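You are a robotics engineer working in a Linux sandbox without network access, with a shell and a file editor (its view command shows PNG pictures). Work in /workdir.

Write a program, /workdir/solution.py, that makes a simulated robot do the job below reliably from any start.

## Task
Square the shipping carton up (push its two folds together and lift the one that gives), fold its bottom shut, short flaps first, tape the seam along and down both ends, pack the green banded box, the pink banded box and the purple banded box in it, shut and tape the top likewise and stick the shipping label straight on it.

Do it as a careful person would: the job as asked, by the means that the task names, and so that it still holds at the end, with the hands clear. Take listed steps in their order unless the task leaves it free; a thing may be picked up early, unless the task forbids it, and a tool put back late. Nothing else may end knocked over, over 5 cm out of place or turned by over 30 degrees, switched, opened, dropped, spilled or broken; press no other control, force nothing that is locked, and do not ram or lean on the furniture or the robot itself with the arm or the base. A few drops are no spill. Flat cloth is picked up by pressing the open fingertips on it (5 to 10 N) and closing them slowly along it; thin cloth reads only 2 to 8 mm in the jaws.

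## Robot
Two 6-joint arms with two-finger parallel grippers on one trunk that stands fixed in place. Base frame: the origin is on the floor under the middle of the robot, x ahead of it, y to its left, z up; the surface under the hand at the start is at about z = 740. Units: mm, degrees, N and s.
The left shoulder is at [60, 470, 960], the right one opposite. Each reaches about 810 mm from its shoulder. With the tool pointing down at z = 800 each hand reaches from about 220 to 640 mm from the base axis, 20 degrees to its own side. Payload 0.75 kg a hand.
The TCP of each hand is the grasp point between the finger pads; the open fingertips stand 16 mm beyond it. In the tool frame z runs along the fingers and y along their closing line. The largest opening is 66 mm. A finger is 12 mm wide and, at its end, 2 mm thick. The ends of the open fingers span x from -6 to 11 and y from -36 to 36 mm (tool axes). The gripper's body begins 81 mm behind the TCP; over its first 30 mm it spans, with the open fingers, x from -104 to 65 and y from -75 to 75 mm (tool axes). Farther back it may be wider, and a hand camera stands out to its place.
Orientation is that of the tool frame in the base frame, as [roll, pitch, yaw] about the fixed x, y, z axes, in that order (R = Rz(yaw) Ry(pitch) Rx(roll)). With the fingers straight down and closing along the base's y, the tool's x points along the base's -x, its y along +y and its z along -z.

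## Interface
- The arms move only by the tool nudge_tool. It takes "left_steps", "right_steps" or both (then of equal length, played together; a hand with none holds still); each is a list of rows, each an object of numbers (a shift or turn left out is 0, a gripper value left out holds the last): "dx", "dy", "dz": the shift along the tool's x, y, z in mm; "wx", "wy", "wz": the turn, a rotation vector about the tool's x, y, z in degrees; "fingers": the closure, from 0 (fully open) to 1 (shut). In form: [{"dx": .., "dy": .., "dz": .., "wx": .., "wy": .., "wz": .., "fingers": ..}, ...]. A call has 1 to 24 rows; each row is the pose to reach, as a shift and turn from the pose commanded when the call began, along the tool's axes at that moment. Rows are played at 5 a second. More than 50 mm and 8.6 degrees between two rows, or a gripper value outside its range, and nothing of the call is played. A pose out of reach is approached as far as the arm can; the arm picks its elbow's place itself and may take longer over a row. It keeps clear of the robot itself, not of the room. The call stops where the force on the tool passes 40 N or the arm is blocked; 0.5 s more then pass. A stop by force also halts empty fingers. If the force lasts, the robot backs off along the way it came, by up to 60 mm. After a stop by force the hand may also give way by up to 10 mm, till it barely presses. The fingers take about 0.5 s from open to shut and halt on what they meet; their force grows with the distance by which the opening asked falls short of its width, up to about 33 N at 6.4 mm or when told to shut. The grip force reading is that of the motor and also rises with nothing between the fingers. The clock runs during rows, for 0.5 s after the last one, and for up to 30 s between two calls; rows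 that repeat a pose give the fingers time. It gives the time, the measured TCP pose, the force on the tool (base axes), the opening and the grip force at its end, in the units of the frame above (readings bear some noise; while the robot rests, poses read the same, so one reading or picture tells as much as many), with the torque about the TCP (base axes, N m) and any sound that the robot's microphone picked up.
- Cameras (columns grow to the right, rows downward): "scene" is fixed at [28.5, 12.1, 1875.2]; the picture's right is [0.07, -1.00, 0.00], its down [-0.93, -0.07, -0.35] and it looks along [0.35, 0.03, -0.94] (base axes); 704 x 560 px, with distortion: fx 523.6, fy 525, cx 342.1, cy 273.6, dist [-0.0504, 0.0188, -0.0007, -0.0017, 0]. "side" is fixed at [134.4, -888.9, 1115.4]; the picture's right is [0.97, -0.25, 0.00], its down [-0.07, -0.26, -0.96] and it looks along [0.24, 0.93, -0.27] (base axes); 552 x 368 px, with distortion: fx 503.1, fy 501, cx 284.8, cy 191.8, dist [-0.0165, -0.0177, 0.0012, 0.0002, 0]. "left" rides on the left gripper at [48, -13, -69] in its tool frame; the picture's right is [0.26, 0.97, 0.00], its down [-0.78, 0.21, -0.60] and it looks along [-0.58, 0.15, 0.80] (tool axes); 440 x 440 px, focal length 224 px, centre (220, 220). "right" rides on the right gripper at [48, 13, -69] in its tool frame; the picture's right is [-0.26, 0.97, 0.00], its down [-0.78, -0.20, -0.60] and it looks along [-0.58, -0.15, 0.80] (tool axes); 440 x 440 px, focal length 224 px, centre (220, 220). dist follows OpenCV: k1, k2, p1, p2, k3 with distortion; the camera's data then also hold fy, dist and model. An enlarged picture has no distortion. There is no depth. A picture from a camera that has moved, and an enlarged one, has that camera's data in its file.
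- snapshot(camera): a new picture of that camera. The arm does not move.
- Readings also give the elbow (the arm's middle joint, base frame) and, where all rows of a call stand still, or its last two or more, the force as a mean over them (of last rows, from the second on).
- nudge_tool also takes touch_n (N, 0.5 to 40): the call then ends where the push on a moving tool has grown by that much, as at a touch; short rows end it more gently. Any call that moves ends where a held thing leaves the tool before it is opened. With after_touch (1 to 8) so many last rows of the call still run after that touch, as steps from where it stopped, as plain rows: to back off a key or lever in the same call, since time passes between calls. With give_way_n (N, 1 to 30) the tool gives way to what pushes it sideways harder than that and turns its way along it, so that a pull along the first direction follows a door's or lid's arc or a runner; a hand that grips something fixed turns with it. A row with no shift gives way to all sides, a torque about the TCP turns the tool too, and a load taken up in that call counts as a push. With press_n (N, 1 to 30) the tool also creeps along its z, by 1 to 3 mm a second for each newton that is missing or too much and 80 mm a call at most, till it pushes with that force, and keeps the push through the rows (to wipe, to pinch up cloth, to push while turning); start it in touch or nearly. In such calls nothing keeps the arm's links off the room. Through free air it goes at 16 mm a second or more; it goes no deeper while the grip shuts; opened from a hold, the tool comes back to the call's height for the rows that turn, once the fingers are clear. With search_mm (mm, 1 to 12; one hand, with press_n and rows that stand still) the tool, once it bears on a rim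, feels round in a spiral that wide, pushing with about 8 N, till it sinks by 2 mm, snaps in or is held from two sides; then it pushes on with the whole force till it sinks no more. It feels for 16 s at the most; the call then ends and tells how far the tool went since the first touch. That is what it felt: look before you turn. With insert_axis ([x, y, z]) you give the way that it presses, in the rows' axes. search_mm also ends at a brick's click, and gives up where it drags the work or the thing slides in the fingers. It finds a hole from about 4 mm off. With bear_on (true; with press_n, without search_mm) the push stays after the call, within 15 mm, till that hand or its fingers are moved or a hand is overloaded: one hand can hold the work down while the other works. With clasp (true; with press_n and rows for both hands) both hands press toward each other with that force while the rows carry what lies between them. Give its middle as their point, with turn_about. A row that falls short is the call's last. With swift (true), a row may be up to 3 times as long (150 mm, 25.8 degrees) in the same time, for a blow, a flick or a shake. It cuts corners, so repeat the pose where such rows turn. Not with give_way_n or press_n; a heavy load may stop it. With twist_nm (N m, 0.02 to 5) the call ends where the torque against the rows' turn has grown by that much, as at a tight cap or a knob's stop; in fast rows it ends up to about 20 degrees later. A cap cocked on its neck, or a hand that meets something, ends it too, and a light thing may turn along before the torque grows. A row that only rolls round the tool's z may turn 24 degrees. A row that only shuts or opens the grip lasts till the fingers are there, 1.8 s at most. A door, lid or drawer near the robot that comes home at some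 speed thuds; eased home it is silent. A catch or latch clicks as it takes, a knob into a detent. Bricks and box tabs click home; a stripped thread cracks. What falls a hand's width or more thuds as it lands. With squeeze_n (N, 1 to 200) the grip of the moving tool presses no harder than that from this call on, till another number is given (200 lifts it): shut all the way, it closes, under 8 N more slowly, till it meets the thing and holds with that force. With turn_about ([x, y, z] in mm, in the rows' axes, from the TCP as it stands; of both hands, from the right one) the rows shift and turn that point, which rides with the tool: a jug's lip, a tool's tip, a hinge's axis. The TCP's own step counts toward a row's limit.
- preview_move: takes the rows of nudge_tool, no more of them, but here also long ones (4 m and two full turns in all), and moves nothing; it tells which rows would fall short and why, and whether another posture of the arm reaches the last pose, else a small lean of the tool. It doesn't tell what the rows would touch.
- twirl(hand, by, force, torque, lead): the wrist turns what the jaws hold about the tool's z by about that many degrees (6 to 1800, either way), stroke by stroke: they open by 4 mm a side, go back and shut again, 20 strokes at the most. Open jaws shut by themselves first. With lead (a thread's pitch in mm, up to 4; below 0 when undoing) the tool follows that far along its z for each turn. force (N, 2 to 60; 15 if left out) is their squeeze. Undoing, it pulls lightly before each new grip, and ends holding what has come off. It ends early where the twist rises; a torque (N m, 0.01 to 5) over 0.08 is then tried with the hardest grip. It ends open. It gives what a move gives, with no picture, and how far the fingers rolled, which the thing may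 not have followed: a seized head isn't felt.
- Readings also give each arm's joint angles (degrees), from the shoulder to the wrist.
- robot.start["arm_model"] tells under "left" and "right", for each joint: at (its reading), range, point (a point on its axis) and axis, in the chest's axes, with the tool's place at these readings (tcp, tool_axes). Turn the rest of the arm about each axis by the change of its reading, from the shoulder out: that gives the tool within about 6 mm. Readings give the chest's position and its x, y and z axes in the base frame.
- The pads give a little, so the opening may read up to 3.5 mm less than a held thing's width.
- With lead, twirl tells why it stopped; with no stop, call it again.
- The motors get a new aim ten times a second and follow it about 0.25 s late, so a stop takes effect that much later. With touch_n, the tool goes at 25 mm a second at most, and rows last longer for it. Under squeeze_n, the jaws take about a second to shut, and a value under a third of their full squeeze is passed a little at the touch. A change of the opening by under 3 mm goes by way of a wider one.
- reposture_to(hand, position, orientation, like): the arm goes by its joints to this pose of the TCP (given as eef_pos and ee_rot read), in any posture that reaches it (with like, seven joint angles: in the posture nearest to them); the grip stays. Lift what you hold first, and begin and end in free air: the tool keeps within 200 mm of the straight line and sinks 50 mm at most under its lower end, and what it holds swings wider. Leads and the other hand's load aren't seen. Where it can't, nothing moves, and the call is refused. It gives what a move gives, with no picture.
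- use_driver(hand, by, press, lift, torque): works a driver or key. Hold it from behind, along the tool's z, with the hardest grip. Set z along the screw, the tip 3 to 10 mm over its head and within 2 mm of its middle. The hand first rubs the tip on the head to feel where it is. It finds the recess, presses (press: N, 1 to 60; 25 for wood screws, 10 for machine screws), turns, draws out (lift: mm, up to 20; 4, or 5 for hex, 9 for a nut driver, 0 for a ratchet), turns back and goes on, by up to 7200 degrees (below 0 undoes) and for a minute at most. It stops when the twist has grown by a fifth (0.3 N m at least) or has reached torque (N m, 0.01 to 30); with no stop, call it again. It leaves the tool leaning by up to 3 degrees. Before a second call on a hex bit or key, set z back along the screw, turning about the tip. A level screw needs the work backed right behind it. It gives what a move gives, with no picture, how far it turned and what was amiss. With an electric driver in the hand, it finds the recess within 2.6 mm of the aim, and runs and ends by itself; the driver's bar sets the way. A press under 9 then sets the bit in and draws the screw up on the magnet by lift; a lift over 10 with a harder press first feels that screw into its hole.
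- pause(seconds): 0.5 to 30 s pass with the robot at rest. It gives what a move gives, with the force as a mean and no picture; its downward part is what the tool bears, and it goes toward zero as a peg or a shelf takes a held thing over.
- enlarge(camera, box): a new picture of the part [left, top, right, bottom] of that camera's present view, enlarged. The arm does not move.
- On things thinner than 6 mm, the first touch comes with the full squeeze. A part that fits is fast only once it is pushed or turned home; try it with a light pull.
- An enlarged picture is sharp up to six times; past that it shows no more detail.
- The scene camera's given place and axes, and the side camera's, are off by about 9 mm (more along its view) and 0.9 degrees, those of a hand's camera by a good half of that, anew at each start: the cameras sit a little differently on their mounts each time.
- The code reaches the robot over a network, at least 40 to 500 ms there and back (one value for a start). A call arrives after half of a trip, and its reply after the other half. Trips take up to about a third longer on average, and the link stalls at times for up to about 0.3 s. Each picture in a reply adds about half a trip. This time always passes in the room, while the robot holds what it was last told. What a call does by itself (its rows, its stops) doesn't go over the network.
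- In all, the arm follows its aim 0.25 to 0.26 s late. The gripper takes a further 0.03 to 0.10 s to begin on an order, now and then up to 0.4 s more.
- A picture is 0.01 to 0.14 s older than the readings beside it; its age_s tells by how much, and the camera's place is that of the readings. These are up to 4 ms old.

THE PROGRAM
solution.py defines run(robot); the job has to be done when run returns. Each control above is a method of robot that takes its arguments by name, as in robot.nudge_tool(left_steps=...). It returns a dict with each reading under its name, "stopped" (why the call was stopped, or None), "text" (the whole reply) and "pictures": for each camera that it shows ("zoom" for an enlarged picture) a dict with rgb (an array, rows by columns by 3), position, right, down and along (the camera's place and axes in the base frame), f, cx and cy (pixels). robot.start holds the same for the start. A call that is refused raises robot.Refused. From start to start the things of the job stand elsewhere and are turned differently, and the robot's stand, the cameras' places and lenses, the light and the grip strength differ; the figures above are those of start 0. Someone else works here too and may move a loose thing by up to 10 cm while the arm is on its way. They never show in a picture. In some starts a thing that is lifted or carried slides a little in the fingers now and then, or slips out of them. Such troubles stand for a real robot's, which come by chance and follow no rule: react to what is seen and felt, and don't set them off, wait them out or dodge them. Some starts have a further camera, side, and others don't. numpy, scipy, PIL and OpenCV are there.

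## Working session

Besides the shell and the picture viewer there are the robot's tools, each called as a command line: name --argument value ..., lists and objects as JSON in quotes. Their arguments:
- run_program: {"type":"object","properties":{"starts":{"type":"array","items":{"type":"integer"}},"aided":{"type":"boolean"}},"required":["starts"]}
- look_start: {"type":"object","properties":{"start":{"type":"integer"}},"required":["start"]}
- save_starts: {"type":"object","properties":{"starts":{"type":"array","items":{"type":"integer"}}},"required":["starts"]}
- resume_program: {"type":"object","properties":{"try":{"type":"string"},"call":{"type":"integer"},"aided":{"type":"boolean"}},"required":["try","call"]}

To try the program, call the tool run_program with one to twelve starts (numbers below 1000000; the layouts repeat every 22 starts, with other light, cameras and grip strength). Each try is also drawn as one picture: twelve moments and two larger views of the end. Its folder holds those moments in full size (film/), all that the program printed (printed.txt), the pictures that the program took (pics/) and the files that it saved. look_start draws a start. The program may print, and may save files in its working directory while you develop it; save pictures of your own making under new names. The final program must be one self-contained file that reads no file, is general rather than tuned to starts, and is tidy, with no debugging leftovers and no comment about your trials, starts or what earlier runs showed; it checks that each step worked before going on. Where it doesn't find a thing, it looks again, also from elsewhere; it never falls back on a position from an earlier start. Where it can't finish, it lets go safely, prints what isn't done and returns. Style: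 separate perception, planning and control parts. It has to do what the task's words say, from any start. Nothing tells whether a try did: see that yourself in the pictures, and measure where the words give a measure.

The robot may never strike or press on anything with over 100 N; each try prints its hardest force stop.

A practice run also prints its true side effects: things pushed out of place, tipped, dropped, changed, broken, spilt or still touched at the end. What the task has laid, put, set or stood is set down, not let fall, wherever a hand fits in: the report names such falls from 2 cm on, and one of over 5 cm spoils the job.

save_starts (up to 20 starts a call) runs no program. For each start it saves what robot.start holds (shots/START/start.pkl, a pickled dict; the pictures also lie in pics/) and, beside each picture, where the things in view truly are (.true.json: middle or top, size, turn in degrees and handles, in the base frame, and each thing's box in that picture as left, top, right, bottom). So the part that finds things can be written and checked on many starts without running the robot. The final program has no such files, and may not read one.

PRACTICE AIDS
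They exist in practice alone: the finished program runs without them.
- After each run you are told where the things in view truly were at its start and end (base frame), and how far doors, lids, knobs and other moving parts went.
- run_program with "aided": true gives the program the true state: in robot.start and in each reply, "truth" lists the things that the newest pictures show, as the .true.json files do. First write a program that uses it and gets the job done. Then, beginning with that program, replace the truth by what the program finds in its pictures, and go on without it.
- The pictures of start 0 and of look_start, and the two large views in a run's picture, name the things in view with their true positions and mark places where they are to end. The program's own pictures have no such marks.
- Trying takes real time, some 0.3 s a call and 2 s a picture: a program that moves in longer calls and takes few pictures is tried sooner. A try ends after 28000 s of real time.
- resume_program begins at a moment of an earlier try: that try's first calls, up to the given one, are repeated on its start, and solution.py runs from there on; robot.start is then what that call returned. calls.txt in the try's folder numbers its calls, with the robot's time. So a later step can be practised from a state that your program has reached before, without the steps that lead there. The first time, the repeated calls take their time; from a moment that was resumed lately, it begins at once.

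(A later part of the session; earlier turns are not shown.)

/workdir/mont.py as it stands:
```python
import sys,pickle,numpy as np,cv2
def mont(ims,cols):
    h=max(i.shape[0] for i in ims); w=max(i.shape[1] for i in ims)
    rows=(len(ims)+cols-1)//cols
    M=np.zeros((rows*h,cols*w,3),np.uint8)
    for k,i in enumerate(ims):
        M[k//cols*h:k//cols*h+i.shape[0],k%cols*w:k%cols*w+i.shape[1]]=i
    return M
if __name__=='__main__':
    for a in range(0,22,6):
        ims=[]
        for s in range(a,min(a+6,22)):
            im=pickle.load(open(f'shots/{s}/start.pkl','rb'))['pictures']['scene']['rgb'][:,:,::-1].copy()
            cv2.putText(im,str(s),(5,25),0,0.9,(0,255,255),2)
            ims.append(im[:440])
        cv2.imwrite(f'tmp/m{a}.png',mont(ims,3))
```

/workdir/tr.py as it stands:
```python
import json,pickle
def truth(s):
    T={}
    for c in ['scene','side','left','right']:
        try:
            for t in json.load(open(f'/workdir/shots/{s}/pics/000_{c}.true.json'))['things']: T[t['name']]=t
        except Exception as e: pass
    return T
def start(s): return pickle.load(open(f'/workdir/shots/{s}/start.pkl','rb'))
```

```bash
cd /workdir; python3 - <<'E'
from tr import *
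import numpy as np
for s in range(22):
    T=truth(s); st=start(s)
    ins=T['shipping carton inside']
    g=T.get('red tape gun',{})
    print(s,len(st['pictures']),'C',T.get('shipping carton',{}).get('centre'),ins['top'],ins['yaw'],'L',T['shipping label']['centre'][:2],T['shipping label']['yaw'],'G',g.get('centre'),g.get('yaw'),'cam',st['pictures']['scene']['position'].round(),st['pictures']['scene']['f'],st['pictures']['scene']['rgb'].shape[:2])
    print('    ',[(n[:2],T[n]['centre'][:2],T[n]['yaw']) for n in T if 'banded' in n])
T=truth(2)
for n in T: print(T[n])
print(start(9)['arm_model']['left']['point'],start(9)['arm_model']['right']['point'],start(9)['chest position'])
E
```

```text
0 4 C [338.0, 125.0, 742.0] [291.0, 90.0, 826.0] -53.0 L [406.0, -404.0] -88.0 G None None cam [  28.   12. 1875.] 523.6 (560, 704)
     [('gr', [474.0, 477.0], -113.0), ('pi', [567.0, 441.0], -111.0), ('pu', [660.0, 405.0], -109.0)]
1 4 C [478.0, 113.0, 742.0] [419.0, 113.0, 826.0] -90.0 L [513.0, -417.0] -90.0 G [511.0, -275.0, 775.0] 5.0 cam [ 140.  -24. 1857.] 473.0 (560, 704)
     [('gr', [400.0, 465.0], -107.0), ('pi', [496.0, 440.0], -105.0), ('pu', [593.0, 414.0], -103.0)]
2 4 C [350.0, 129.0, 742.0] [292.0, 124.0, 826.0] -85.0 L [402.0, -398.0] -96.0 G [416.0, -256.0, 775.0] -1.0 cam [  65.   70. 1907.] 547.8 (560, 704)
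     [('gr', [384.0, 347.0], -16.0), ('pi', [408.0, 444.0], -14.0), ('pu', [432.0, 541.0], -12.0)]
3 4 C [418.0, 101.0, 742.0] [360.0, 108.0, 826.0] -97.0 L [397.0, -402.0] -97.0 G [413.0, -260.0, 775.0] -2.0 cam [ 142.  206. 1872.] 520.5 (560, 704)
     [('gr', [569.0, 420.0], 103.0), ('pi', [472.0, 394.0], 105.0), ('pu', [376.0, 368.0], 107.0)]
4 4 C [349.0, 123.0, 742.0] [291.0, 116.0, 826.0] -84.0 L [415.0, -408.0] -94.0 G None None cam [ 186.  337. 1866.] 495.5 (560, 704)
     [('gr', [559.0, 435.0], 70.0), ('pi', [464.0, 466.0], 72.0), ('pu', [369.0, 496.0], 74.0)]
5 4 C [441.0, 99.0, 742.0] [383.0, 95.0, 826.0] -87.0 L [399.0, -405.0] -88.0 G [393.0, -263.0, 775.0] 7.0 cam [ 154.  297. 1883.] 559.1 (560, 704)
     [('gr', [397.0, 390.0], -65.0), ('pi', [486.0, 435.0], -63.0), ('pu', [575.0, 480.0], -61.0)]
6 4 C [469.0, 134.0, 742.0] [411.0, 131.0, 826.0] -87.0 L [448.0, -399.0] -90.0 G [445.0, -257.0, 775.0] 5.0 cam [  -4.   66. 1864.] 505.3 (560, 704)
     [('gr', [362.0, 407.0], -56.0), ('pi', [443.0, 465.0], -54.0), ('pu', [525.0, 523.0], -52.0)]
7 4 C None [367.0, 161.0, 826.0] -120.0 L [399.0, -411.0] -96.0 G None None cam [  75.  -92. 1919.] 548.1 (560, 704)
     [('gr', [567.0, 348.0], -10.0), ('pi', [581.0, 447.0], -8.0), ('pu', [596.0, 546.0], -6.0)]
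8 4 C [378.0, 106.0, 742.0] [321.0, 93.0, 826.0] -77.0 L [400.0, -409.0] -91.0 G [400.0, -267.0, 775.0] 4.0 cam [ 173.   58. 1907.] 490.1 (560, 704)
     [('gr', [373.0, 530.0], 168.0), ('pi', [356.0, 431.0], 170.0), ('pu', [338.0, 333.0], 172.0)]
9 4 C [378.0, 113.0, 742.0] [319.0, 113.0, 826.0] -90.0 L [413.0, -417.0] -90.0 G None None cam [ -27.   27. 2230.] 694.8 (560, 704)
     [('gr', [452.0, 533.0], 173.0), ('pi', [443.0, 434.0], 175.0), ('pu', [434.0, 334.0], 177.0)]
10 4 C None [388.0, 186.0, 826.0] -114.0 L [412.0, -404.0] -77.0 G [378.0, -266.0, 775.0] 18.0 cam [  86.  189. 1912.] 497.5 (560, 704)
     [('gr', [584.0, 498.0], 110.0), ('pi', [491.0, 460.0], 112.0), ('pu', [399.0, 422.0], 114.0)]
11 4 C [438.0, 74.0, 742.0] [379.0, 71.0, 826.0] -87.0 L [413.0, -422.0] -88.0 G None None cam [ 290.  -82. 1905.] 389.1 (560, 704)
     [('gr', [592.0, 386.0], 57.0), ('pi', [506.0, 438.0], 59.0), ('pu', [420.0, 489.0], 61.0)]
12 4 C [444.0, 110.0, 742.0] [385.0, 117.0, 826.0] -97.0 L [417.0, -422.0] -91.0 G [418.0, -280.0, 775.0] 4.0 cam [ 152.   33. 1903.] 461.2 (560, 704)
     [('gr', [432.0, 533.0], -153.0), ('pi', [481.0, 446.0], -151.0), ('pu', [530.0, 358.0], -149.0)]
13 4 C None [373.0, 110.0, 826.0] -100.0 L [390.0, -401.0] -96.0 G [403.0, -260.0, 775.0] -1.0 cam [  44.  230. 1891.] 514.5 (560, 704)
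     [('gr', [519.0, 539.0], 147.0), ('pi', [468.0, 452.0], 149.0), ('pu', [417.0, 366.0], 151.0)]
14 4 C [378.0, 113.0, 742.0] [319.0, 113.0, 826.0] -90.0 L [413.0, -417.0] -90.0 G None None cam [ 151.   66. 1892.] 504.9 (560, 704)
     [('gr', [517.0, 448.0], 81.0), ('pi', [418.0, 461.0], 83.0), ('pu', [319.0, 473.0], 85.0)]
15 4 C [378.0, 113.0, 742.0] [319.0, 113.0, 826.0] -90.0 L [413.0, -417.0] -90.0 G None None cam [   7.  281. 2240.] 684.2 (560, 704)
     [('gr', [487.0, 317.0], -14.0), ('pi', [507.0, 415.0], -12.0), ('pu', [527.0, 513.0], -10.0)]
16 4 C [441.0, 123.0, 742.0] [383.0, 120.0, 826.0] -87.0 L [454.0, -413.0] -92.0 G None None cam [ 276. -284. 1891.] 388.8 (560, 704)
     [('gr', [622.0, 494.0], 109.0), ('pi', [529.0, 458.0], 111.0), ('pu', [436.0, 422.0], 113.0)]
17 4 C [361.0, 95.0, 742.0] [302.0, 90.0, 826.0] -85.0 L [413.0, -406.0] -86.0 G None None cam [ 183.  143. 1906.] 447.7 (560, 704)
     [('gr', [473.0, 508.0], -172.0), ('pi', [491.0, 410.0], -170.0), ('pu', [509.0, 311.0], -168.0)]
18 4 C [370.0, 98.0, 742.0] [314.0, 82.0, 826.0] -74.0 L [411.0, -421.0] -90.0 G [409.0, -279.0, 775.0] 5.0 cam [ 128.  165. 1890.] 495.3 (560, 704)
     [('gr', [460.0, 396.0], -100.0), ('pi', [560.0, 382.0], -98.0), ('pu', [659.0, 369.0], -96.0)]
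19 4 C [378.0, 113.0, 742.0] [319.0, 113.0, 826.0] -90.0 L [413.0, -417.0] -90.0 G [411.0, -275.0, 775.0] 5.0 cam [ -42. -247. 2254.] 671.9 (560, 704)
     [('gr', [526.0, 365.0], -25.0), ('pi', [566.0, 457.0], -23.0), ('pu', [606.0, 549.0], -21.0)]
20 4 C [412.0, 102.0, 742.0] [354.0, 92.0, 826.0] -80.0 L [433.0, -405.0] -76.0 G [397.0, -268.0, 775.0] 19.0 cam [ 150.  -28. 1858.] 553.8 (560, 704)
     [('gr', [566.0, 355.0], 83.0), ('pi', [466.0, 363.0], 85.0), ('pu', [366.0, 372.0], 87.0)]
21 4 C None [364.0, 149.0, 826.0] -100.0 L [410.0, -405.0] -92.0 G [413.0, -263.0, 775.0] 3.0 cam [ 119.  301. 1911.] 499.3 (560, 704)
     [('gr', [623.0, 498.0], 111.0), ('pi', [531.0, 459.0], 113.0), ('pu', [439.0, 419.0], 115.0)]
{'name': 'shipping carton', 'centre': [350.0, 129.0, 742.0], 'size': [240.0, 129.0, 4.0], 'yaw': -85.0, 'tilt': 0, 'foot_top_z': [740.0, 743.0]}
{'name': 'green banded box', 'centre': [384.0, 347.0, 800.0], 'size': [146.0, 56.0, 108.0], 'yaw': -16.0, 'tilt': 0, 'foot_top_z': [746.0, 854.0]}
{'name': 'shipping carton inside', 'top': [292.0, 124.0, 826.0], 'size': [228.0, 153.0], 'yaw': -85.0}
{'name': 'pink banded box', 'centre': [408.0, 444.0, 800.0], 'size': [146.0, 56.0, 108.0], 'yaw': -14.0, 'tilt': 0, 'foot_top_z': [746.0, 854.0]}
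{'name': 'purple banded box', 'centre': [432.0, 541.0, 800.0], 'size': [146.0, 56.0, 108.0], 'yaw': -12.0, 'tilt': 0, 'foot_top_z': [746.0, 854.0]}
{'name': 'shipping label', 'centre': [402.0, -398.0, 821.0], 'size': [76.0, 114.0, 0.0], 'yaw': -96.0, 'tilt': 0, 'foot_top_z': [820.0, 822.0], 'box': [245, 3, 328, 141]}
{'name': 'label feeder', 'centre': [427.0, -401.0, 783.0], 'size': [120.0, 118.0, 75.0], 'yaw': -96.0, 'tilt': 0, 'foot_top_z': [746.0, 821.0], 'box': [226, 34, 345, 162]}
{'name': 'goods board', 'centre': [408.0, 444.0, 743.0], 'size': [190.0, 300.0, 6.0], 'yaw': -14.0, 'tilt': 0, 'foot_top_z': [740.0, 746.0]}
{'name': 'tape gun board', 'centre': [424.0, -330.0, 743.0], 'size': [290.0, 350.0, 6.0], 'yaw': -96.0, 'tilt': 0, 'foot_top_z': [740.0, 746.0], 'box': [204, 0, 440, 197]}
{'name': 'red tape gun', 'centre': [416.0, -256.0, 775.0], 'size': [307.0, 125.0, 58.0], 'yaw': -1.0, 'tilt': 0, 'foot_top_z': [746.0, 804.0], 'handles': [[322.0, -271.0, 775.0]], 'box': [331, 0, 440, 168]}
{'name': 'shipping carton left top flap', 'centre': [449.0, 176.0, 749.0], 'handles': [[483.0, 179.0, 749.0]], 'moves': 'turns', 'axis': [-0.09, 1.0, -0.03], 'pivot': [407.0, 172.0, 749.0], 'now': 0.0, 'shut_open': [90.0, 0.0]}
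{'name': 'shipping carton left wall', 'centre': [347.0, 167.0, 749.0], 'moves': 'turns', 'axis': [-1.0, -0.09, 0.0], 'pivot': [354.0, 85.0, 750.0], 'now': 2.0, 'shut_open': [90.0, 0.0]}
{'name': 'shipping carton front top flap', 'centre': [456.0, 139.0, 742.0], 'handles': [[490.0, 142.0, 742.0]], 'moves': 'turns', 'axis': [0.09, -1.0, 0.0], 'pivot': [415.0, 135.0, 742.0], 'now': 0.0, 'shut_open': [90.0, 0.0]}
{'name': 'shipping carton left bottom flap', 'centre': [245.0, 158.0, 749.0], 'handles': [[214.0, 128.0, 749.0]], 'moves': 'turns', 'axis': [0.09, -1.0, 0.03], 'pivot': [286.0, 161.0, 749.0], 'now': 0.0, 'shut_open': [90.0, 0.0]}
[[60.0, 470.0, -48.0], [60.0, 470.0, 0.0], [60.0, 470.0, 0.0], [56.5, 471.3, 305.8], [242.8, 403.0, 331.3], [335.9, 368.8, 344.0], [334.6, 369.1, 239.2]] [[60.0, -470.0, -48.1], [60.0, -470.0, 0.0], [60.0, -470.0, 0.0], [166.4, -251.1, 185.1], [248.9, -81.5, 252.0], [290.1, 3.2, 285.5], [289.1, 1.7, 180.7]] [0.0, 0.1, 959.9]
```

```bash
cd /workdir; cat > solution.py <<'E'
import numpy as np, cv2
from scipy.spatial.transform import Rotation as Rot
def R_of(rpy): return Rot.from_euler('xyz',rpy,degrees=True).as_matrix()
class B:
    def __init__(s,robot):
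        s.r=robot; s.last=robot.start
        s.p={h:np.array(robot.start[h+'_eef_pos'],float) for h in('left','right')}
        s.R={h:R_of(robot.start[h+'_ee_rot']) for h in('left','right')}
    def go(s,h,p,R=None,f=None,**kw):
        p=np.array(p,float); R=s.R[h] if R is None else R
        d=s.R[h].T@(p-s.p[h]); w=Rot.from_matrix(s.R[h].T@R).as_rotvec(degrees=True)
        n=int(max(1,np.ceil(np.linalg.norm(d)/40),np.ceil(np.linalg.norm(w)/8)))
        rows=[dict(zip(['dx','dy','dz','wx','wy','wz'],map(float,np.r_[d,w]*(i+1)/n))) for i in range(n)]
        if f is not None:
            for r in rows: r['fingers']=f
        s.last=s.r.nudge_tool(**{h+'_steps':rows},**kw)
        s.p[h]=p; s.R[h]=R
        print('GO',h,p,'->',s.last[h+'_eef_pos'],s.last[h+'_ee_rot'],s.last['stopped'],list(s.last.get('pictures',{})))
        return s.last
def proj(c,P):
    d=np.array(P)-c['position']
    z=d@c['along']; return np.array([c['cx']+c['f']*(d@c['right'])/z,c['cy']+c['f']*(d@c['down'])/z])
def frame(z,x):
    z=np.array(z,float); z/=np.linalg.norm(z); x=np.array(x,float); x-=z*(x@z); x/=np.linalg.norm(x)
    return np.c_[x,np.cross(z,x),z]
def run(robot):
    b=B(robot)
    print(b.go('right',[330,-560,1100])['text'])
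    def zoom(cam,P,r):
        c=robot.start['pictures'][cam]; u=proj(c,P)
        box=[int(u[0]-r),int(u[1]-r),int(u[0]+r),int(u[1]+r)]
        try:
            z=robot.enlarge(camera=cam,box=box); print(z['text'],{k:(v.shape if k=='rgb' else v) for k,v in z['pictures']['zoom'].items()})
        except robot.Refused as e: print('ref',e)
    robot.enlarge(camera='scene',box=[210,30,430,180])
    zoom('scene',[400,-267,775],85)
    zoom('scene',[400,-409,800],50)
    zoom('scene',[400,30,745],110)
    zoom('side',[400,-267,775],100)
    zoom('side',[330,-560,1100],100) 
    b.go('right',[430,-267,900],frame([0,0,-1],[1,0,0]))
    robot.snapshot(camera='right')
    robot.snapshot(camera='side')
    b.go('right',[400,-409,900])
    robot.snapshot(camera='right')
    print(robot.preview_move(right_steps=[{'dx':300},{'dx':600}])['text'])
    print(robot.pause(seconds=1)['text'])
E
```

```text
(no output)
```

run_program --starts '[8]' --aided true

```text
start 8: the program ran to its end; ended at 12 s after 14 calls; force stops 0; side effects: none; picture: runs/003_start8/film.png
truly, at the start (base frame, mm): shipping carton middle [378.0, 106.0, 742.0], turned -77.0 degrees; green banded box middle [373.0, 530.0, 800.0], turned 168.0 degrees; shipping carton inside top [321.0, 93.0, 826.0], turned -77.0 degrees; pink banded box middle [356.0, 431.0, 800.0], turned 170.0 degrees; purple banded box middle [338.0, 333.0, 800.0], turned 172.0 degrees; shipping label middle [400.0, -409.0, 821.0], turned -91.0 degrees; label feeder middle [426.0, -410.0, 783.0], turned -91.0 degrees; goods board middle [356.0, 431.0, 743.0], turned 170.0 degrees; tape gun board middle [416.0, -339.0, 743.0], turned -91.0 degrees; red tape gun middle [400.0, -267.0, 775.0], turned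 4.0 degrees; shipping carton left top flap middle [469.0, 166.0, 749.0], turned to 0.0 degrees (shut 90.0, open 0.0); shipping carton left wall middle [369.0, 143.0, 749.0], turned to 2.0 degrees (shut 90.0, open 0.0); shipping carton front top flap middle [481.0, 131.0, 742.0], turned to 0.0 degrees (shut 90.0, open 0.0); shipping carton left bottom flap middle [269.0, 120.0, 749.0], turned to 0.0 degrees (shut 90.0, open 0.0); shipping carton front bottom flap middle [274.0, 82.0, 742.0], turned to 0.0 degrees (shut 90.0, open 0.0)
truly, at the end (base frame, mm): shipping carton middle [378.0, 106.0, 742.0], turned -77.0 degrees; green banded box middle [373.0, 530.0, 800.0], turned 168.0 degrees; shipping carton inside top [321.0, 93.0, 826.0], turned -77.0 degrees; pink banded box middle [356.0, 431.0, 800.0], turned 170.0 degrees; purple banded box middle [338.0, 333.0, 800.0], turned 172.0 degrees; shipping label middle [400.0, -409.0, 821.0], turned -91.0 degrees; label feeder middle [426.0, -410.0, 783.0], turned -91.0 degrees; tape gun board middle [416.0, -339.0, 743.0], turned -91.0 degrees; red tape gun middle [400.0, -267.0, 775.0], turned 4.0 degrees; goods board middle [356.0, 431.0, 743.0], turned 170.0 degrees; shipping carton right bottom flap middle [323.0, -114.0, 745.0], turned to 0.4 degrees (shut 90.0, open 0.0); shipping carton right wall middle [423.0, -91.0, 745.0], turned to 2.0 degrees (shut 90.0, open 0.0); shipping carton back bottom flap middle [311.0, -78.0, 751.0], turned to -0.0 degrees (shut 90.0, open 0.0); shipping carton left top flap middle [469.0, 166.0, 749.0], turned to 0.0 degrees (shut 90.0, open 0.0); shipping carton left wall middle [369.0, 143.0, 749.0], turned to 2.0 degrees (shut 90.0, open 0.0); shipping carton back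 wall middle [415.0, -54.0, 751.0], turned to 178.0 degrees (shut 90.0, open 0.0)
truly, parts that move: shipping carton left top flap turns from 90 (shut) to 0 (open) degrees: 0 at the start, 0 to 0 on the way, 0 at the end; shipping carton left wall turns from 90 (shut) to 0 (open) degrees: 2 at the start, 2 to 2 on the way, 2 at the end; shipping carton front top flap turns from 90 (shut) to 0 (open) degrees: 0 at the start, 0 to 0 on the way, 0 at the end; shipping carton left bottom flap turns from 90 (shut) to 0 (open) degrees: 0 at the start, 0 to 0 on the way, 0 at the end; shipping carton front bottom flap turns from 90 (shut) to 0 (open) degrees: 0 at the start, 0 to 0 on the way, 0 at the end; shipping carton right wall turns from 90 (shut) to 0 (open) degrees: 2 at the start, 2 to 2 on the way, 2 at the end; shipping carton right bottom flap turns from 90 (shut) to 0 (open) degrees: 0.4 at the start, 0.4 to 0.4 on the way, 0.4 at the end; shipping carton back wall turns from 90 (shut) to 0 (open) degrees: 178 at the start, 178 to 178 on the way, 178 at the end
s allow a turn about the tool's z of: [190.0, -150.0]
chest position: [-0.1, -0.1, 960.0]
chest axes: [[1.0, 0.0, 0.0], [0.0, 1.0, 0.0], [0.0, 0.0, 1.0]]
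3.28 times; it has an f, cx and cy of its own {'position': array([ 173.2,   58.5, 1907. ]), 'right': array([-0.0114, -0.9999,  0.    ]), 'down': array([-0.9856,  0.0113, -0.1688]), 'along': array([ 0.1688, -0.0019, -0.9856]), 'f': 1607.4, 'cx': -102.3, 'cy': 332.9, 'age_s': 0.113, 'rgb': (563, 704, 3)}
5.57 times; it has an f, cx and cy of its own {'position': array([ 173.2,   58.5, 1907. ]), 'right': array([-0.0114, -0.9999,  0.    ]), 'down': array([-0.9856,  0.0113, -0.1688]), 'along': array([ 0.1688, -0.0019, -0.9856]), 'f': 2727.8, 'cx': -780.0, 'cy': 385.7, 'age_s': 0.123, 'rgb': (563, 704, 3)}
2.55 times; it has an f, cx and cy of its own {'position': array([ 173.2,   58.5, 1907. ]), 'right': array([-0.0114, -0.9999,  0.    ]), 'down': array([-0.9856,  0.0113, -0.1688]), 'along': array([ 0.1688, -0.0019, -0.9856]), 'f': 1250.3, 'cx': 325.9, 'cy': 311.1, 'age_s': 0.133, 'rgb': (563, 704, 3)}
1.85 times; it has an f, cx and cy of its own {'position': array([ 107. , -804.4, 1338.3]), 'right': array([ 0.9432, -0.3321,  0.    ]), 'down': array([-0.1907, -0.5416, -0.8187]), 'along': array([ 0.2719,  0.7722, -0.5742]), 'f': 929.9, 'cx': 166.1, 'cy': 55.5, 'age_s': 0.12, 'rgb': (372, 552, 3)}
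ref 553 is not a number from 0 to 552
GO right [ 430. -267.  900.] -> [428.1, -269.7, 901.5] [179.4, 0.2, -0.4] None []
GO right [ 400. -409.  900.] -> [399.5, -408.1, 896.9] [179.8, 0.3, 0.1] None []
right hand would fall short: row 1, 2 (row 1: joint 6 at its end (1 is at the shoulder); short by 58.0 mm and 0.0 degrees; no clear posture reaches the last pose from here)
time: 11.7
left_eef_pos: [372.0, 381.2, 1037.9]
left_ee_rot: [179.6, -0.7, 179.9]
left_ft_force: [0.8, 0.4, 0.2]
left_mean force: [0.73, -0.03, 0.36]
left_wrist_torque: [-0.02, 0.05, -0.01]
left_gripper_width: 66.0
left_grip_force: 0.0
left_joint angles: [16.0, -5.9, 0.0, 101.1, -0.2, 85.7, 15.9]
left_elbow: [87.1, 462.7, 1264.5]
right_eef_pos: [398.3, -408.2, 897.0]
right_ee_rot: [179.8, 0.3, 0.0]
right_ft_force: [9.5, 1.0, -1.8]
right_mean force: [9.62, 1.78, -1.25]
right_wrist_torque: [-0.12, 0.2, 0.09]
right_gripper_width: 66.0
right_grip_force: 0.1
right_joint angles: [10.4, 5.6, 0.0, 115.6, -0.1, 59.0, -169.6]
right_elbow: [147.3, -454.5, 1250.5]
chest position: [-0.1, -0.1, 960.0]
chest axes: [[1.0, 0.0, 0.0], [0.0, 1.0, 0.0], [0.0, 0.0, 1.0]]
```

```bash
cd /workdir/runs/003_start8; ls . pics film; head -30 printed.txt; cat calls.txt | cut -c1-200
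```

```text
.:
calls.txt
film
film.png
pics
printed.txt
solution.py

film:
00_0s.png
01_0s.png
02_0s.png
03_8s.png
04_8s.png
05_8s.png
06_8s.png
07_8s.png
08_8s.png
09_12s.png
10_12s.png
11_12s.png

pics:
000_left.json
000_left.png
000_right.json
000_right.png
000_scene.json
000_scene.png
000_side.json
000_side.png
002_zoom.json
002_zoom.png
003_zoom.json
003_zoom.png
004_zoom.json
004_zoom.png
005_zoom.json
005_zoom.png
006_zoom.json
006_zoom.png
009_right.json
009_right.png
010_side.json
010_side.png
012_right.json
012_right.png
GO right [ 330. -560. 1100.] -> [329.7, -558.7, 1090.4] [179.8, -1.3, -179.9] None []
time: 1.5
left_eef_pos: [372.2, 381.2, 1037.9]
left_ee_rot: [179.6, -0.7, 179.9]
left_ft_force: [2.1, -0.5, 0.2]
left_wrist_torque: [-0.11, 0.06, 0.01]
left_gripper_width: 66.0
left_grip_force: 0.1
left_joint angles: [16.0, -5.9, 0.0, 101.0, -0.1, 85.7, 15.9]
left_elbow: [87.1, 462.7, 1264.5]
right_eef_pos: [329.7, -558.7, 1090.4]
right_ee_rot: [179.8, -1.3, -179.9]
right_ft_force: [0.7, -0.1, -6.8]
right_wrist_torque: [-0.01, -0.3, -0.06]
right_gripper_width: 66.0
right_grip_force: 0.1
right_joint angles: [-18.0, -13.2, 0.0, 98.5, -0.3, 96.0, -18.2]
right_elbow: [49.6, -468.7, 1264.7]
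right joints allow a turn about the tool's z of: [190.0, -150.0]
chest position: [-0.1, -0.1, 960.0]
chest axes: [[1.0, 0.0, 0.0], [0.0, 1.0, 0.0], [0.0, 0.0, 1.0]]
3.28 times; it has an f, cx and cy of its own {'position': array([ 173.2,   58.5, 1907. ]), 'right': array([-0.0114, -0.9999,  0.    ]), 'down': array([-0.9856,  0.0113, -0.1688]), 'along': array([ 0.1688, -0.0019, -0.9856]), 'f': 1607.4, 'cx': -102.3, 'cy': 332.9, 'age_s': 0.113, 'rgb': (563, 704, 3)}
5.57 times; it has an f, cx and cy of its own {'position': array([ 173.2,   58.5, 1907. ]), 'right': array([-0.0114, -0.9999,  0.    ]), 'down': array([-0.9856,  0.0113, -0.1688]), 'along': array([ 0.1688, -0.0019, -0.9856]), 'f': 2727.8, 'cx': -780.0, 'cy': 385.7, 'age_s': 0.123, 'rgb': (563, 704, 3)}
2.55 times; it has an f, cx and cy of its own {'position': array([ 173.2,   58.5, 1907. ]), 'right': array([-0.0114, -0.9999,  0.    ]), 'down': array([-0.9856,  0.0113, -0.1688]), 'along': array([ 0.1688, -0.0019, -0.9856]), 'f': 1250.3, 'cx': 325.9, 'cy': 311.1, 'age_s': 0.133, 'rgb': (563, 704, 3)}
1.85 times; it has an f, cx and cy of its own {'position': array([ 107. , -804.4, 1338.3]), 'right': array([ 0.9432, -0.3321,  0.    ]), 'down': array([-0.1907, -0.5416, -0.8187]), 'along': array([ 0.2719,  0.7722, -0.5742]), 'f': 929.9, 'cx': 166.1, 'cy': 55.5, 'age_s': 0.12, 'rgb': (372, 552, 3)}
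ref 553 is not a number from 0 to 552
GO right [ 430. -267.  900.] -> [428.1, -269.7, 901.5] [179.4, 0.2, -0.4] None []
GO right [ 400. -409.  900.] -> [399.5, -408.1, 896.9] [179.8, 0.3, 0.1] None []
right hand would fall short: row 1, 2 (row 1: joint 6 at its end (1 is at the shoulder); short by 58.0 mm and 0.0 degrees; no clear posture reaches the last pose from here)
time: 11.7
1 1.5 s nudge_tool
2 1.6 s enlarge
3 1.8 s enlarge
4 2.0 s enlarge
5 2.2 s enlarge
6 2.4 s enlarge
7 7.9 s nudge_tool
8 8.0 s snapshot
9 8.2 s snapshot
10 9.7 s nudge_tool
11 9.9 s snapshot
12 10.1 s preview_move
13 11.7 s pause
```

View /workdir/runs/003_start8/pics/002_zoom.png

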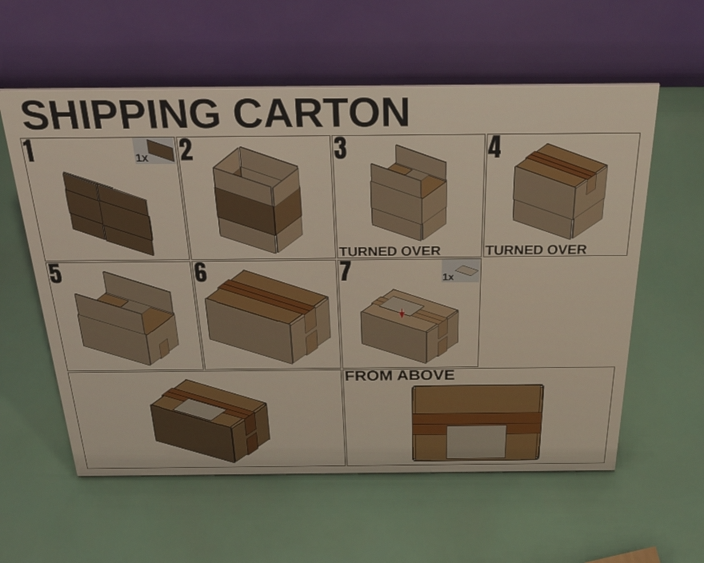

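```bash
cd /workdir; cat > mm.py <<'E'
import sys,cv2
from mont import mont
# usage: mm.py cols scale files...
cols=int(sys.argv[1]); sc=float(sys.argv[2])
ims=[]
for f in sys.argv[3:]:
    im=cv2.imread(f)
    if sc>20: s=sc/im.shape[0]
    else: s=sc
    im=cv2.resize(im,None,fx=s,fy=s,interpolation=cv2.INTER_AREA if s<1 else cv2.INTER_CUBIC)
    cv2.putText(im,f.split('/')[-1][:-4],(3,14),0,0.45,(0,255,255),1)
    ims.append(im)
cv2.imwrite('/workdir/tmp/v.png',mont(ims,cols))
E
P=runs/003_start8/pics; python3 mm.py 3 560 $P/003_zoom.png $P/004_zoom.png $P/005_zoom.png $P/006_zoom.png $P/009_right.png $P/012_right.png
```

```text
(no output)
```

View /workdir/tmp/v.png

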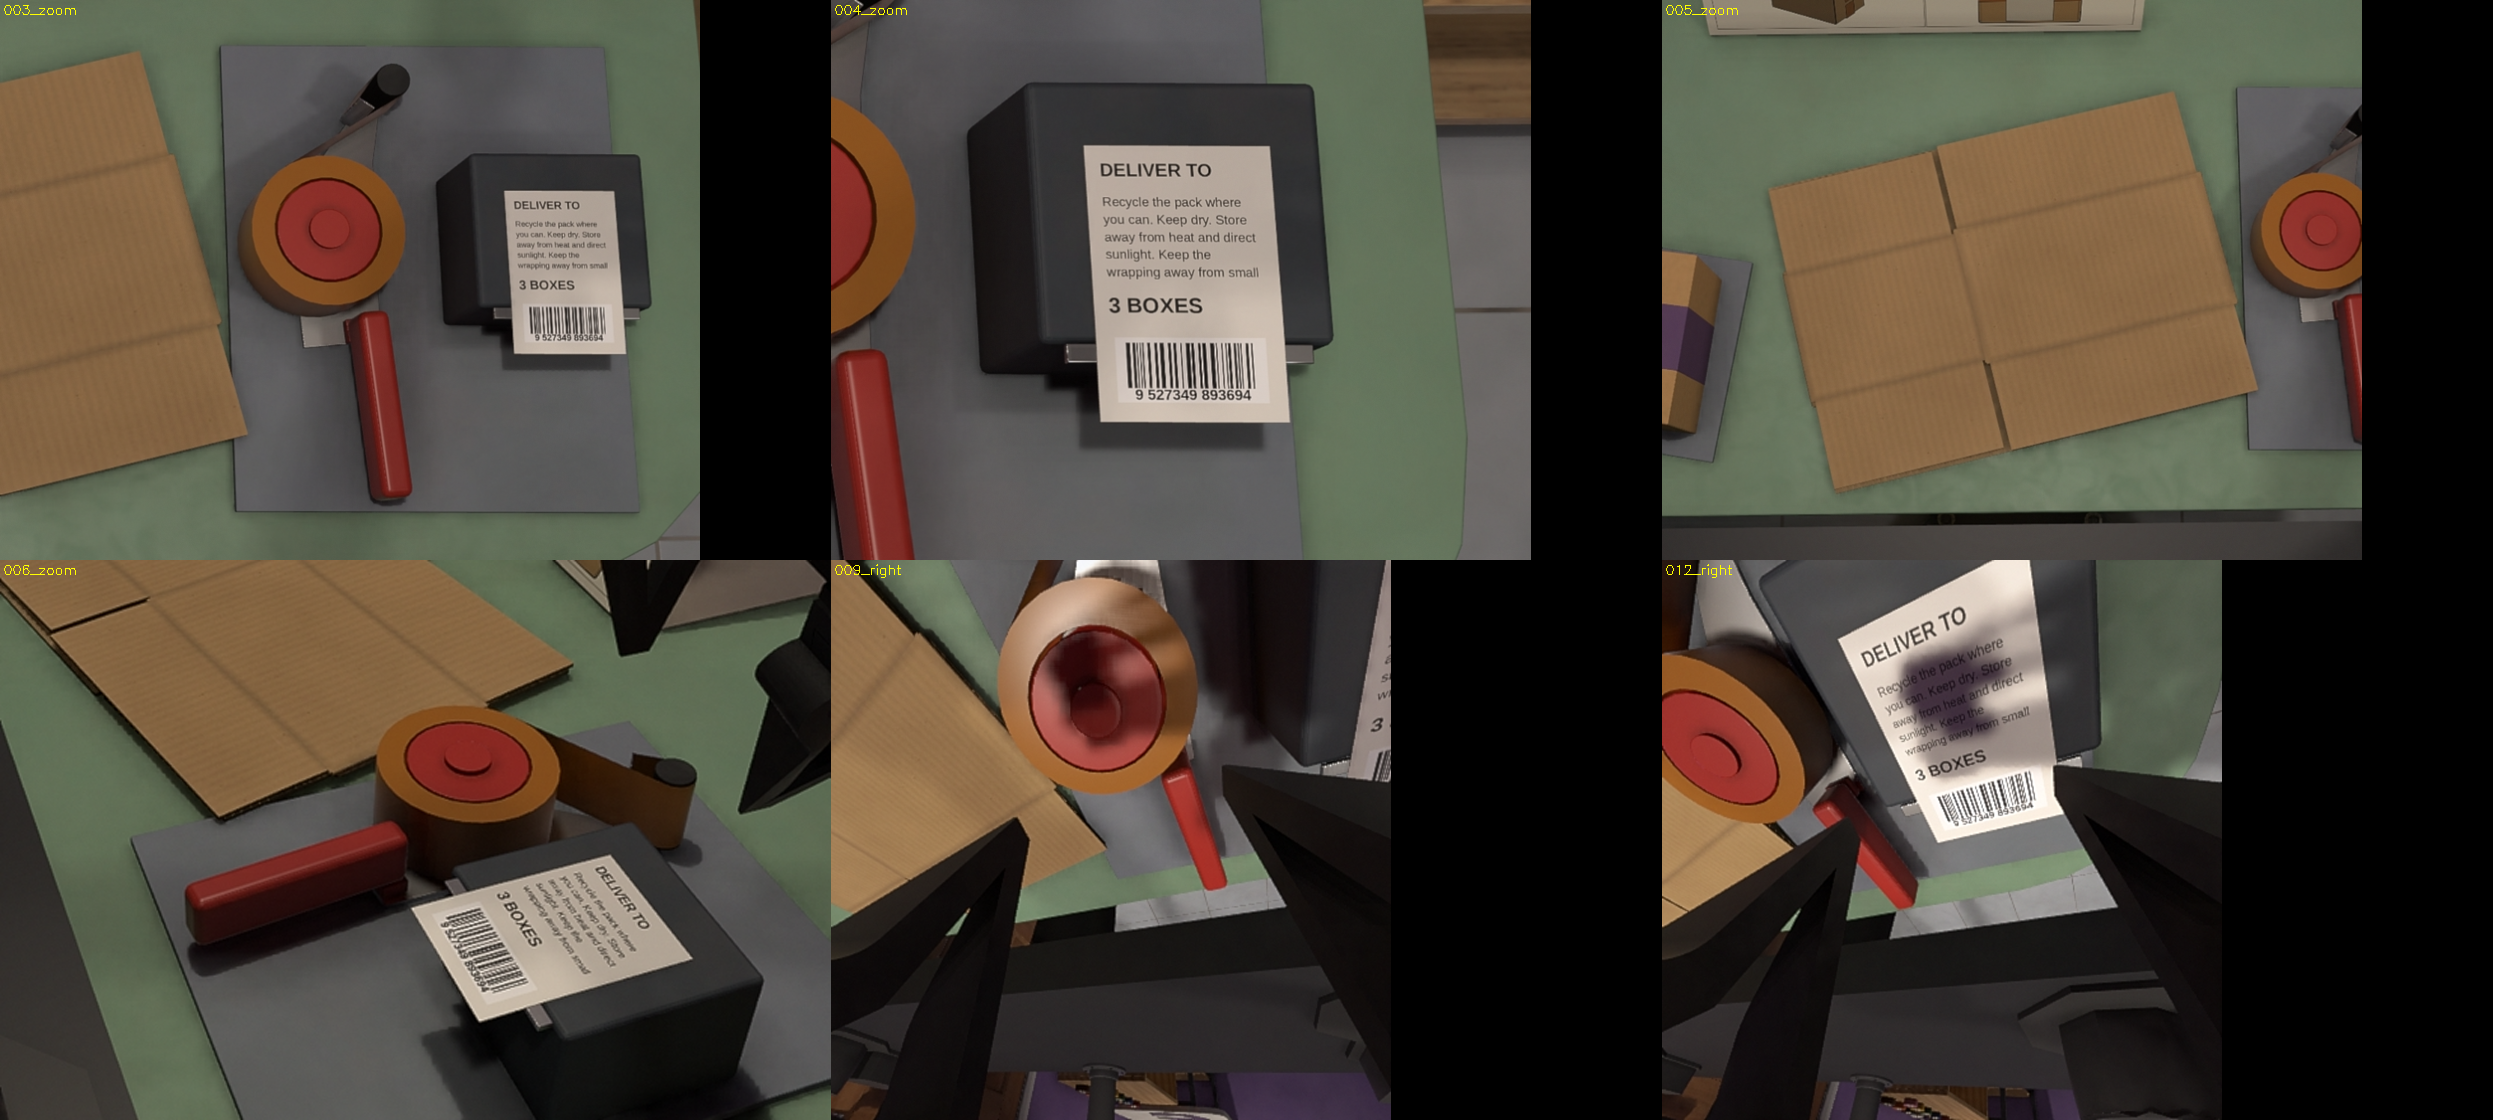

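```bash
cd /workdir; mkdir -p exp
cat > exp/base.py <<'E'
import numpy as np, cv2, json, pickle, time
from scipy.spatial.transform import Rotation as Rot
np.set_printoptions(precision=1,suppress=True,linewidth=200)
H=('left','right')
def R_of(rpy): return Rot.from_euler('xyz',rpy,degrees=True).as_matrix()
def rot(axis,deg):
    a=np.array(axis,float); return Rot.from_rotvec(a/np.linalg.norm(a)*deg,degrees=True).as_matrix()
def unit(v): v=np.array(v,float); return v/np.linalg.norm(v)
def frame(z,x=None,y=None):
    z=unit(z)
    if x is None: x=np.cross(np.array(y,float),z)
    x=np.array(x,float); x=unit(x-z*(x@z))
    return np.c_[x,np.cross(z,x),z]
def aim(az,down,roll=0):
    """fingers point toward azimuth az, 'down' degrees below level; hand camera below/behind at roll 0"""
    a,d=np.radians([az,down])
    z=np.array([np.cos(a)*np.cos(d),np.sin(a)*np.cos(d),-np.sin(d)])
    return frame(z,y=[-np.sin(a),np.cos(a),0])@rot([0,0,1],roll)
def proj(c,P):
    d=np.array(P)-c['position']
    z=d@c['along']; return np.array([c['cx']+c['f']*(d@c['right'])/z,c['cy']+c['f']*(d@c['down'])/z])
class B:
    def __init__(s,robot,cmd=None):
        s.r=robot; s.last=robot.start; s.cams=dict(robot.start.get('pictures',{})); s.T={}
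        s.p={h:np.array(robot.start[h+'_eef_pos'],float) for h in H}
        s.R={h:R_of(robot.start[h+'_ee_rot']) for h in H}
        if cmd:
            for h in cmd: s.p[h]=np.array(cmd[h][0],float); s.R[h]=cmd[h][1]
        s.f={h:None for h in H}
        s.note(robot.start)
    def note(s,r):
        if 'left_eef_pos' in r: s.last=r
        t=r.get('truth')
        if t:
            if isinstance(t,dict): t=t.get('things',t)
            for x in t: s.T[x['name'].replace('shipping ','').replace('carton ','')]=x
        return r
    def mp(s,h): return np.array(s.last[h+'_eef_pos'])
    def mR(s,h): return R_of(s.last[h+'_ee_rot'])
    def path(s,left=None,right=None,v=40,w=8,tag='',**kw):
        """left/right: lists of (p,R[,f]) waypoints, equal length"""
        W={h:x for h,x in zip(H,(left,right)) if x is not None}
        cur={h:(s.p[h],s.R[h]) for h in W}; rows={h:[] for h in W}
        for i in range(len(next(iter(W.values())))):
            n=1; tg={}
            for h in W:
                x=W[h][i]; p=cur[h][0] if x[0] is None else np.array(x[0],float); R=cur[h][1] if len(x)<2 or x[1] is None else x[1]
                rv=Rot.from_matrix(cur[h][1].T@R).as_rotvec()
                tg[h]=(p,R,rv,x[2] if len(x)>2 else None)
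                n=int(max(n,np.ceil(np.linalg.norm(p-cur[h][0])/v-1e-6),np.ceil(np.degrees(np.linalg.norm(rv))/w-1e-6)))
            for h in W:
                p,R,rv,f=tg[h]
                for k in range(1,n+1): rows[h].append((cur[h][0]+(p-cur[h][0])*k/n,cur[h][1]@Rot.from_rotvec(rv*k/n).as_matrix(),f))
                cur[h]=(p,R)
        N=len(next(iter(rows.values())))
        for a in range(0,N,24):
            arg={}
            for h in W:
                L=[]
                for p,R,f in rows[h][a:a+24]:
                    d=dict(zip(['dx','dy','dz','wx','wy','wz'],map(float,np.r_[s.R[h].T@(p-s.p[h]),Rot.from_matrix(s.R[h].T@R).as_rotvec(degrees=True)])))
                    if f is not None: d['fingers']=float(f)
                    L.append(d)
                arg[h+'_steps']=L
            r=s.note(s.r.nudge_tool(**arg,**kw))
            for h in W: s.p[h],s.R[h]=rows[h][a:a+24][-1][:2]
            for h in W: print('%s t%.0f %s cmd'%(tag,r['time'],h[0]),s.p[h],'err',s.mp(h)-s.p[h],'rot',Rot.from_matrix(s.mR(h)@s.R[h].T).as_rotvec(degrees=True),'F',np.array(r[h+'_ft_force']),'w',r[h+'_gripper_width'],'q',np.round(r[h+'_joint angles']).astype(int)[[0,1,3,4,5,6]])
            extra=[l for l in r['text'].split('\n') if not l.startswith(('time','left_','right_','chest','right joints','left joints','truth'))]
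            if extra: print('   ',extra)
            if r['stopped']:
                print('   STOP',r['stopped'])
                for h in W: s.p[h],s.R[h]=s.mp(h),s.mR(h)
                break
        return r
    def go(s,h,p=None,R=None,f=None,**kw): return s.path(**{h:[(p,R,f)]},**kw)
    def go2(s,l,r,**kw): return s.path([l],[r],**kw)
    def snap(s,cam):
        r=s.note(s.r.snapshot(camera=cam)); s.cams[cam]=r['pictures'][cam]; return s.cams[cam]
    def zoom(s,cam,P,r):
        c=s.cams[cam]; u=proj(c,P); h,w=c['rgb'].shape[:2]
        box=[int(np.clip(x,0,m)) for x,m in zip([u[0]-r,u[1]-r*h/w,u[0]+r,u[1]+r*h/w],[w,h,w,h])]
        return s.note(s.r.enlarge(camera=cam,box=box))['pictures']['zoom']
    def state(s,tag=''):
        T=s.T; c=T.get('carton',{})
        print(tag,'   carton',c.get('centre'),c.get('yaw'),c.get('tilt'),{k.replace(' flap','').replace(' bottom','B').replace(' top','T'):v['now'] for k,v in T.items() if 'now' in v})
E
cat > mk.sh <<'E'
#!/bin/bash
cd /workdir; cat exp/base.py exp/$1.py > solution.py
E
chmod +x mk.sh
cat > exp/e1.py <<'E'
def run(robot):
    b=B(robot)
    print(type(robot.start['truth']), str(robot.start['truth'])[:300])
    # look at the gun's head from several sides
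    head=np.array([520,-290,775.])
    def look(P,az,down,dist):
        # put the hand camera at dist from P, looking along (az,down)
        Rc=aim(az,down)
        al=np.array([-0.58,-0.15,0.8]); ri=np.array([-0.26,0.97,0]); 
        Ct=frame(al,y=ri)
        R=Rc@Ct.T
        p=P-Rc[:,2]*dist-R@np.array([48,13,-69])
        return p,R
    b.go('right',[330,-300,1100],f=0)
    for az,dn in[(10,75),(60,50),(-30,55)]:
        p,R=look(head,az,dn,170)
        b.go('right',p+[0,0,60],R); b.go('right',p,R)
        b.snap('right'); 
        b.zoom('right',head,90)
        b.go('right',p+[0,0,60],R)
    b.go('right',[330,-300,1100],aim(0,90))
    b.go('right',[300,-400,1000],aim(70,0))
    b.zoom('scene',[300,-450,1000],70)
    b.zoom('scene',head,25)
    b.go('right',[350,-100,1000],aim(30,90),f=1)
    b.zoom('side',[350,-100,1100],140)
    b.go('right',[350,-100,1000],aim(120,90),f=1)
    b.zoom('side',[350,-100,1100],140)
    b.snap('right')
    b.state()
E
./mk.sh e1
```

```text
(no output)
```

run_program --starts '[8]' --aided true

```text
start 8: the program ran to its end; ended at 29 s after 25 calls; force stops 0; side effects: none; picture: runs/004_start8/film.png
truly, at the start (base frame, mm): shipping carton middle [378.0, 106.0, 742.0], turned -77.0 degrees; green banded box middle [373.0, 530.0, 800.0], turned 168.0 degrees; shipping carton inside top [321.0, 93.0, 826.0], turned -77.0 degrees; pink banded box middle [356.0, 431.0, 800.0], turned 170.0 degrees; purple banded box middle [338.0, 333.0, 800.0], turned 172.0 degrees; shipping label middle [400.0, -409.0, 821.0], turned -91.0 degrees; label feeder middle [426.0, -410.0, 783.0], turned -91.0 degrees; goods board middle [356.0, 431.0, 743.0], turned 170.0 degrees; tape gun board middle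 [416.0, -339.0, 743.0], turned -91.0 degrees; red tape gun middle [400.0, -267.0, 775.0], turned 4.0 degrees; shipping carton left top flap middle [469.0, 166.0, 749.0], turned to 0.0 degrees (shut 90.0, open 0.0); shipping carton left wall middle [369.0, 143.0, 749.0], turned to 2.0 degrees (shut 90.0, open 0.0); shipping carton front top flap middle [481.0, 131.0, 742.0], turned to 0.0 degrees (shut 90.0, open 0.0); shipping carton left bottom flap middle [269.0, 120.0, 749.0], turned to 0.0 degrees (shut 90.0, open 0.0); shipping carton front bottom flap middle [274.0, 82.0, 742.0], turned to 0.0 degrees (shut 90.0, open 0.0)
truly, at the end (base frame, mm): shipping carton middle [378.0, 106.0, 742.0], turned -77.0 degrees; green banded box middle [373.0, 530.0, 800.0], turned 168.0 degrees; shipping carton inside top [321.0, 93.0, 826.0], turned -77.0 degrees; pink banded box middle [356.0, 431.0, 800.0], turned 170.0 degrees; purple banded box middle [338.0, 333.0, 800.0], turned 172.0 degrees; shipping label middle [400.0, -409.0, 821.0], turned -91.0 degrees; shipping carton back bottom flap middle [311.0, -78.0, 751.0], turned to -0.0 degrees (shut 90.0, open 0.0); shipping carton right bottom flap middle [323.0, -114.0, 745.0], turned to 0.4 degrees (shut 90.0, open 0.0); shipping carton back wall middle [415.0, -54.0, 751.0], turned to 178.0 degrees (shut 90.0, open 0.0); shipping carton right wall middle [423.0, -91.0, 745.0], turned to 2.0 degrees (shut 90.0, open 0.0); red tape gun middle [400.0, -267.0, 775.0], turned 4.0 degrees; goods board middle [356.0, 431.0, 743.0], turned 170.0 degrees; shipping carton back top flap middle [519.0, -30.0, 751.0], turned to 0.0 degrees (shut 90.0, open 0.0); shipping carton right top flap middle [523.0, -68.0, 745.0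], turned to -0.0 degrees (shut 90.0, open 0.0); shipping carton front bottom flap middle [274.0, 82.0, 742.0], turned to 0.0 degrees (shut 90.0, open 0.0); shipping carton left bottom flap middle [269.0, 120.0, 749.0], turned to 0.0 degrees (shut 90.0, open 0.0)
truly, parts that move: shipping carton left top flap turns from 90 (shut) to 0 (open) degrees: 0 at the start, 0 to 0 on the way, 0 at the end; shipping carton left wall turns from 90 (shut) to 0 (open) degrees: 2 at the start, 2 to 2 on the way, 2 at the end; shipping carton front top flap turns from 90 (shut) to 0 (open) degrees: 0 at the start, 0 to 0 on the way, 0 at the end; shipping carton left bottom flap turns from 90 (shut) to 0 (open) degrees: 0 at the start, 0 to 0 on the way, 0 at the end; shipping carton front bottom flap turns from 90 (shut) to 0 (open) degrees: 0 at the start, 0 to 0 on the way, 0 at the end; shipping carton right bottom flap turns from 90 (shut) to 0 (open) degrees: 0.4 at the start, 0.4 to 0.4 on the way, 0.4 at the end; shipping carton back bottom flap turns from 90 (shut) to 0 (open) degrees: -0 at the start, -0 to -0 on the way, -0 at the end; shipping carton right wall turns from 90 (shut) to 0 (open) degrees: 2 at the start, 2 to 2 on the way, 2 at the end
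<class 'list'> [{'name': 'shipping carton', 'centre': [378.0, 106.0, 742.0], 'size': [240.0, 129.0, 4.0], 'yaw': -77.0, 'tilt': 0, 'foot_top_z': [740.0, 744.0]}, {'name': 'green banded box', 'centre': [373.0, 530.0, 800.0], 'size': [146.0, 56.0, 108.0], 'yaw': 168.0, 'tilt': 0, 'foot_top_z': [746.0, 854.0]}, {'nam
 t2 r cmd [ 330. -300. 1100.] err [-2.5 -0.3 -5.4] rot [-0.4 -0.3  0.1] F [-6.5 -4.1 -7.2] w 66.0 q [33 -7 92  0 96 32]
 t4 r cmd [ 497.  -294.6  916.7] err [-0.2 -1.8 -0.3] rot [-0.4 -0.1 -0.3] F [-14.7  -4.9  -2.1] w 66.0 q [ 20  42  56   3 104  -4]
 t5 r cmd [ 497.  -294.6  856.7] err [ 2.  -1.2  5.2] rot [-0.2 -0.5 -0.4] F [2.  1.1 3.9] w 66.0 q [20 45 60  3 96 -5]
 t6 r cmd [ 497.  -294.6  916.7] err [ -0.7  -2.1 -13.1] rot [-0.8  1.2  0.1] F [ 0.7  0.3 -5.4] w 66.0 q [ 20  44  55   3 104  -4]
 t8 r cmd [ 492.6 -338.6  899.1] err [ 1.8 -2.4 -6.8] rot [-0.7  1.1 -0. ] F [12.7  3.7 -1.8] w 66.0 q [ 16  23  90   2  65 -60]
 t9 r cmd [ 492.6 -338.6  839.1] err [ 3.3 -1.7  4.6] rot [-0.3 -0.3 -0.1] F [1.5 0.7 3.2] w 66.0 q [ 16  27  94   2  56 -60]
 t11 r cmd [ 492.6 -338.6  899.1] err [ -0.2  -1.7 -10.6] rot [-0.6  1.3  0.2] F [ 0.8  0.  -6. ] w 66.0 q [ 16  24  91   2  65 -60]
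 t14 r cmd [ 476.4 -265.5  903.7] err [ 0.3 -3.9  0.1] rot [-0.4 -0.1  0.3] F [-10.1  -3.9  -2.3] w 66.0 q [25 26 84  1 72 40]
 t15 r cmd [ 476.4 -265.5  843.7] err [ 2.4 -3.2  5. ] rot [-0.3 -0.5  0.1] F [1.6 0.4 3.6] w 66.0 q [25 30 88  1 63 40]
 t16 r cmd [ 476.4 -265.5  903.7] err [ -0.7  -4.3 -12.4] rot [-1.   1.2  0.3] F [ 1.6  0.7 -5.3] w 66.0 q [25 27 84  1 72 40]
 t18 r cmd [ 330. -300. 1100.] err [ 0.4 -3.1 -5.4] rot [-0.8  0.6 -0.4] F [-0.2  0.1 -5.1] w 66.0 q [32 -7 91  0 96 32]
 t22 r cmd [ 300. -400. 1000.] err [-0.3  2.7  0.2] rot [ 0.2 -0.   0.1] F [-3.5  4.4  1.2] w 66.0 q [ -34    0  151   78   97 -151]
 t25 r cmd [ 350. -100. 1000.] err [ 1.  -4.2 -2. ] rot [-0.4 -0.3  0.2] F [-6.7 -8.6 -3.2] w 0.0 q [52 22 71  0 87 22]
 t29 r cmd [ 350. -100. 1000.] err [ 1.3 -2.2 -1.5] rot [-0.7 -0.2 -0.1] F [-5.2 -6.8 -1. ] w 0.0 q [ 52  23  70  -1  88 -68]
    carton [378.0, 106.0, 742.0] -77.0 0 {'leftT': 0.0, 'left wall': 2.0, 'frontT': 0.0, 'leftB': 0.0, 'frontB': 0.0, 'rightB': 0.4, 'backB': -0.0, 'right wall': 2.0, 'rightT': -0.0, 'back wall': 178.0, 'backT': 0.0}
```

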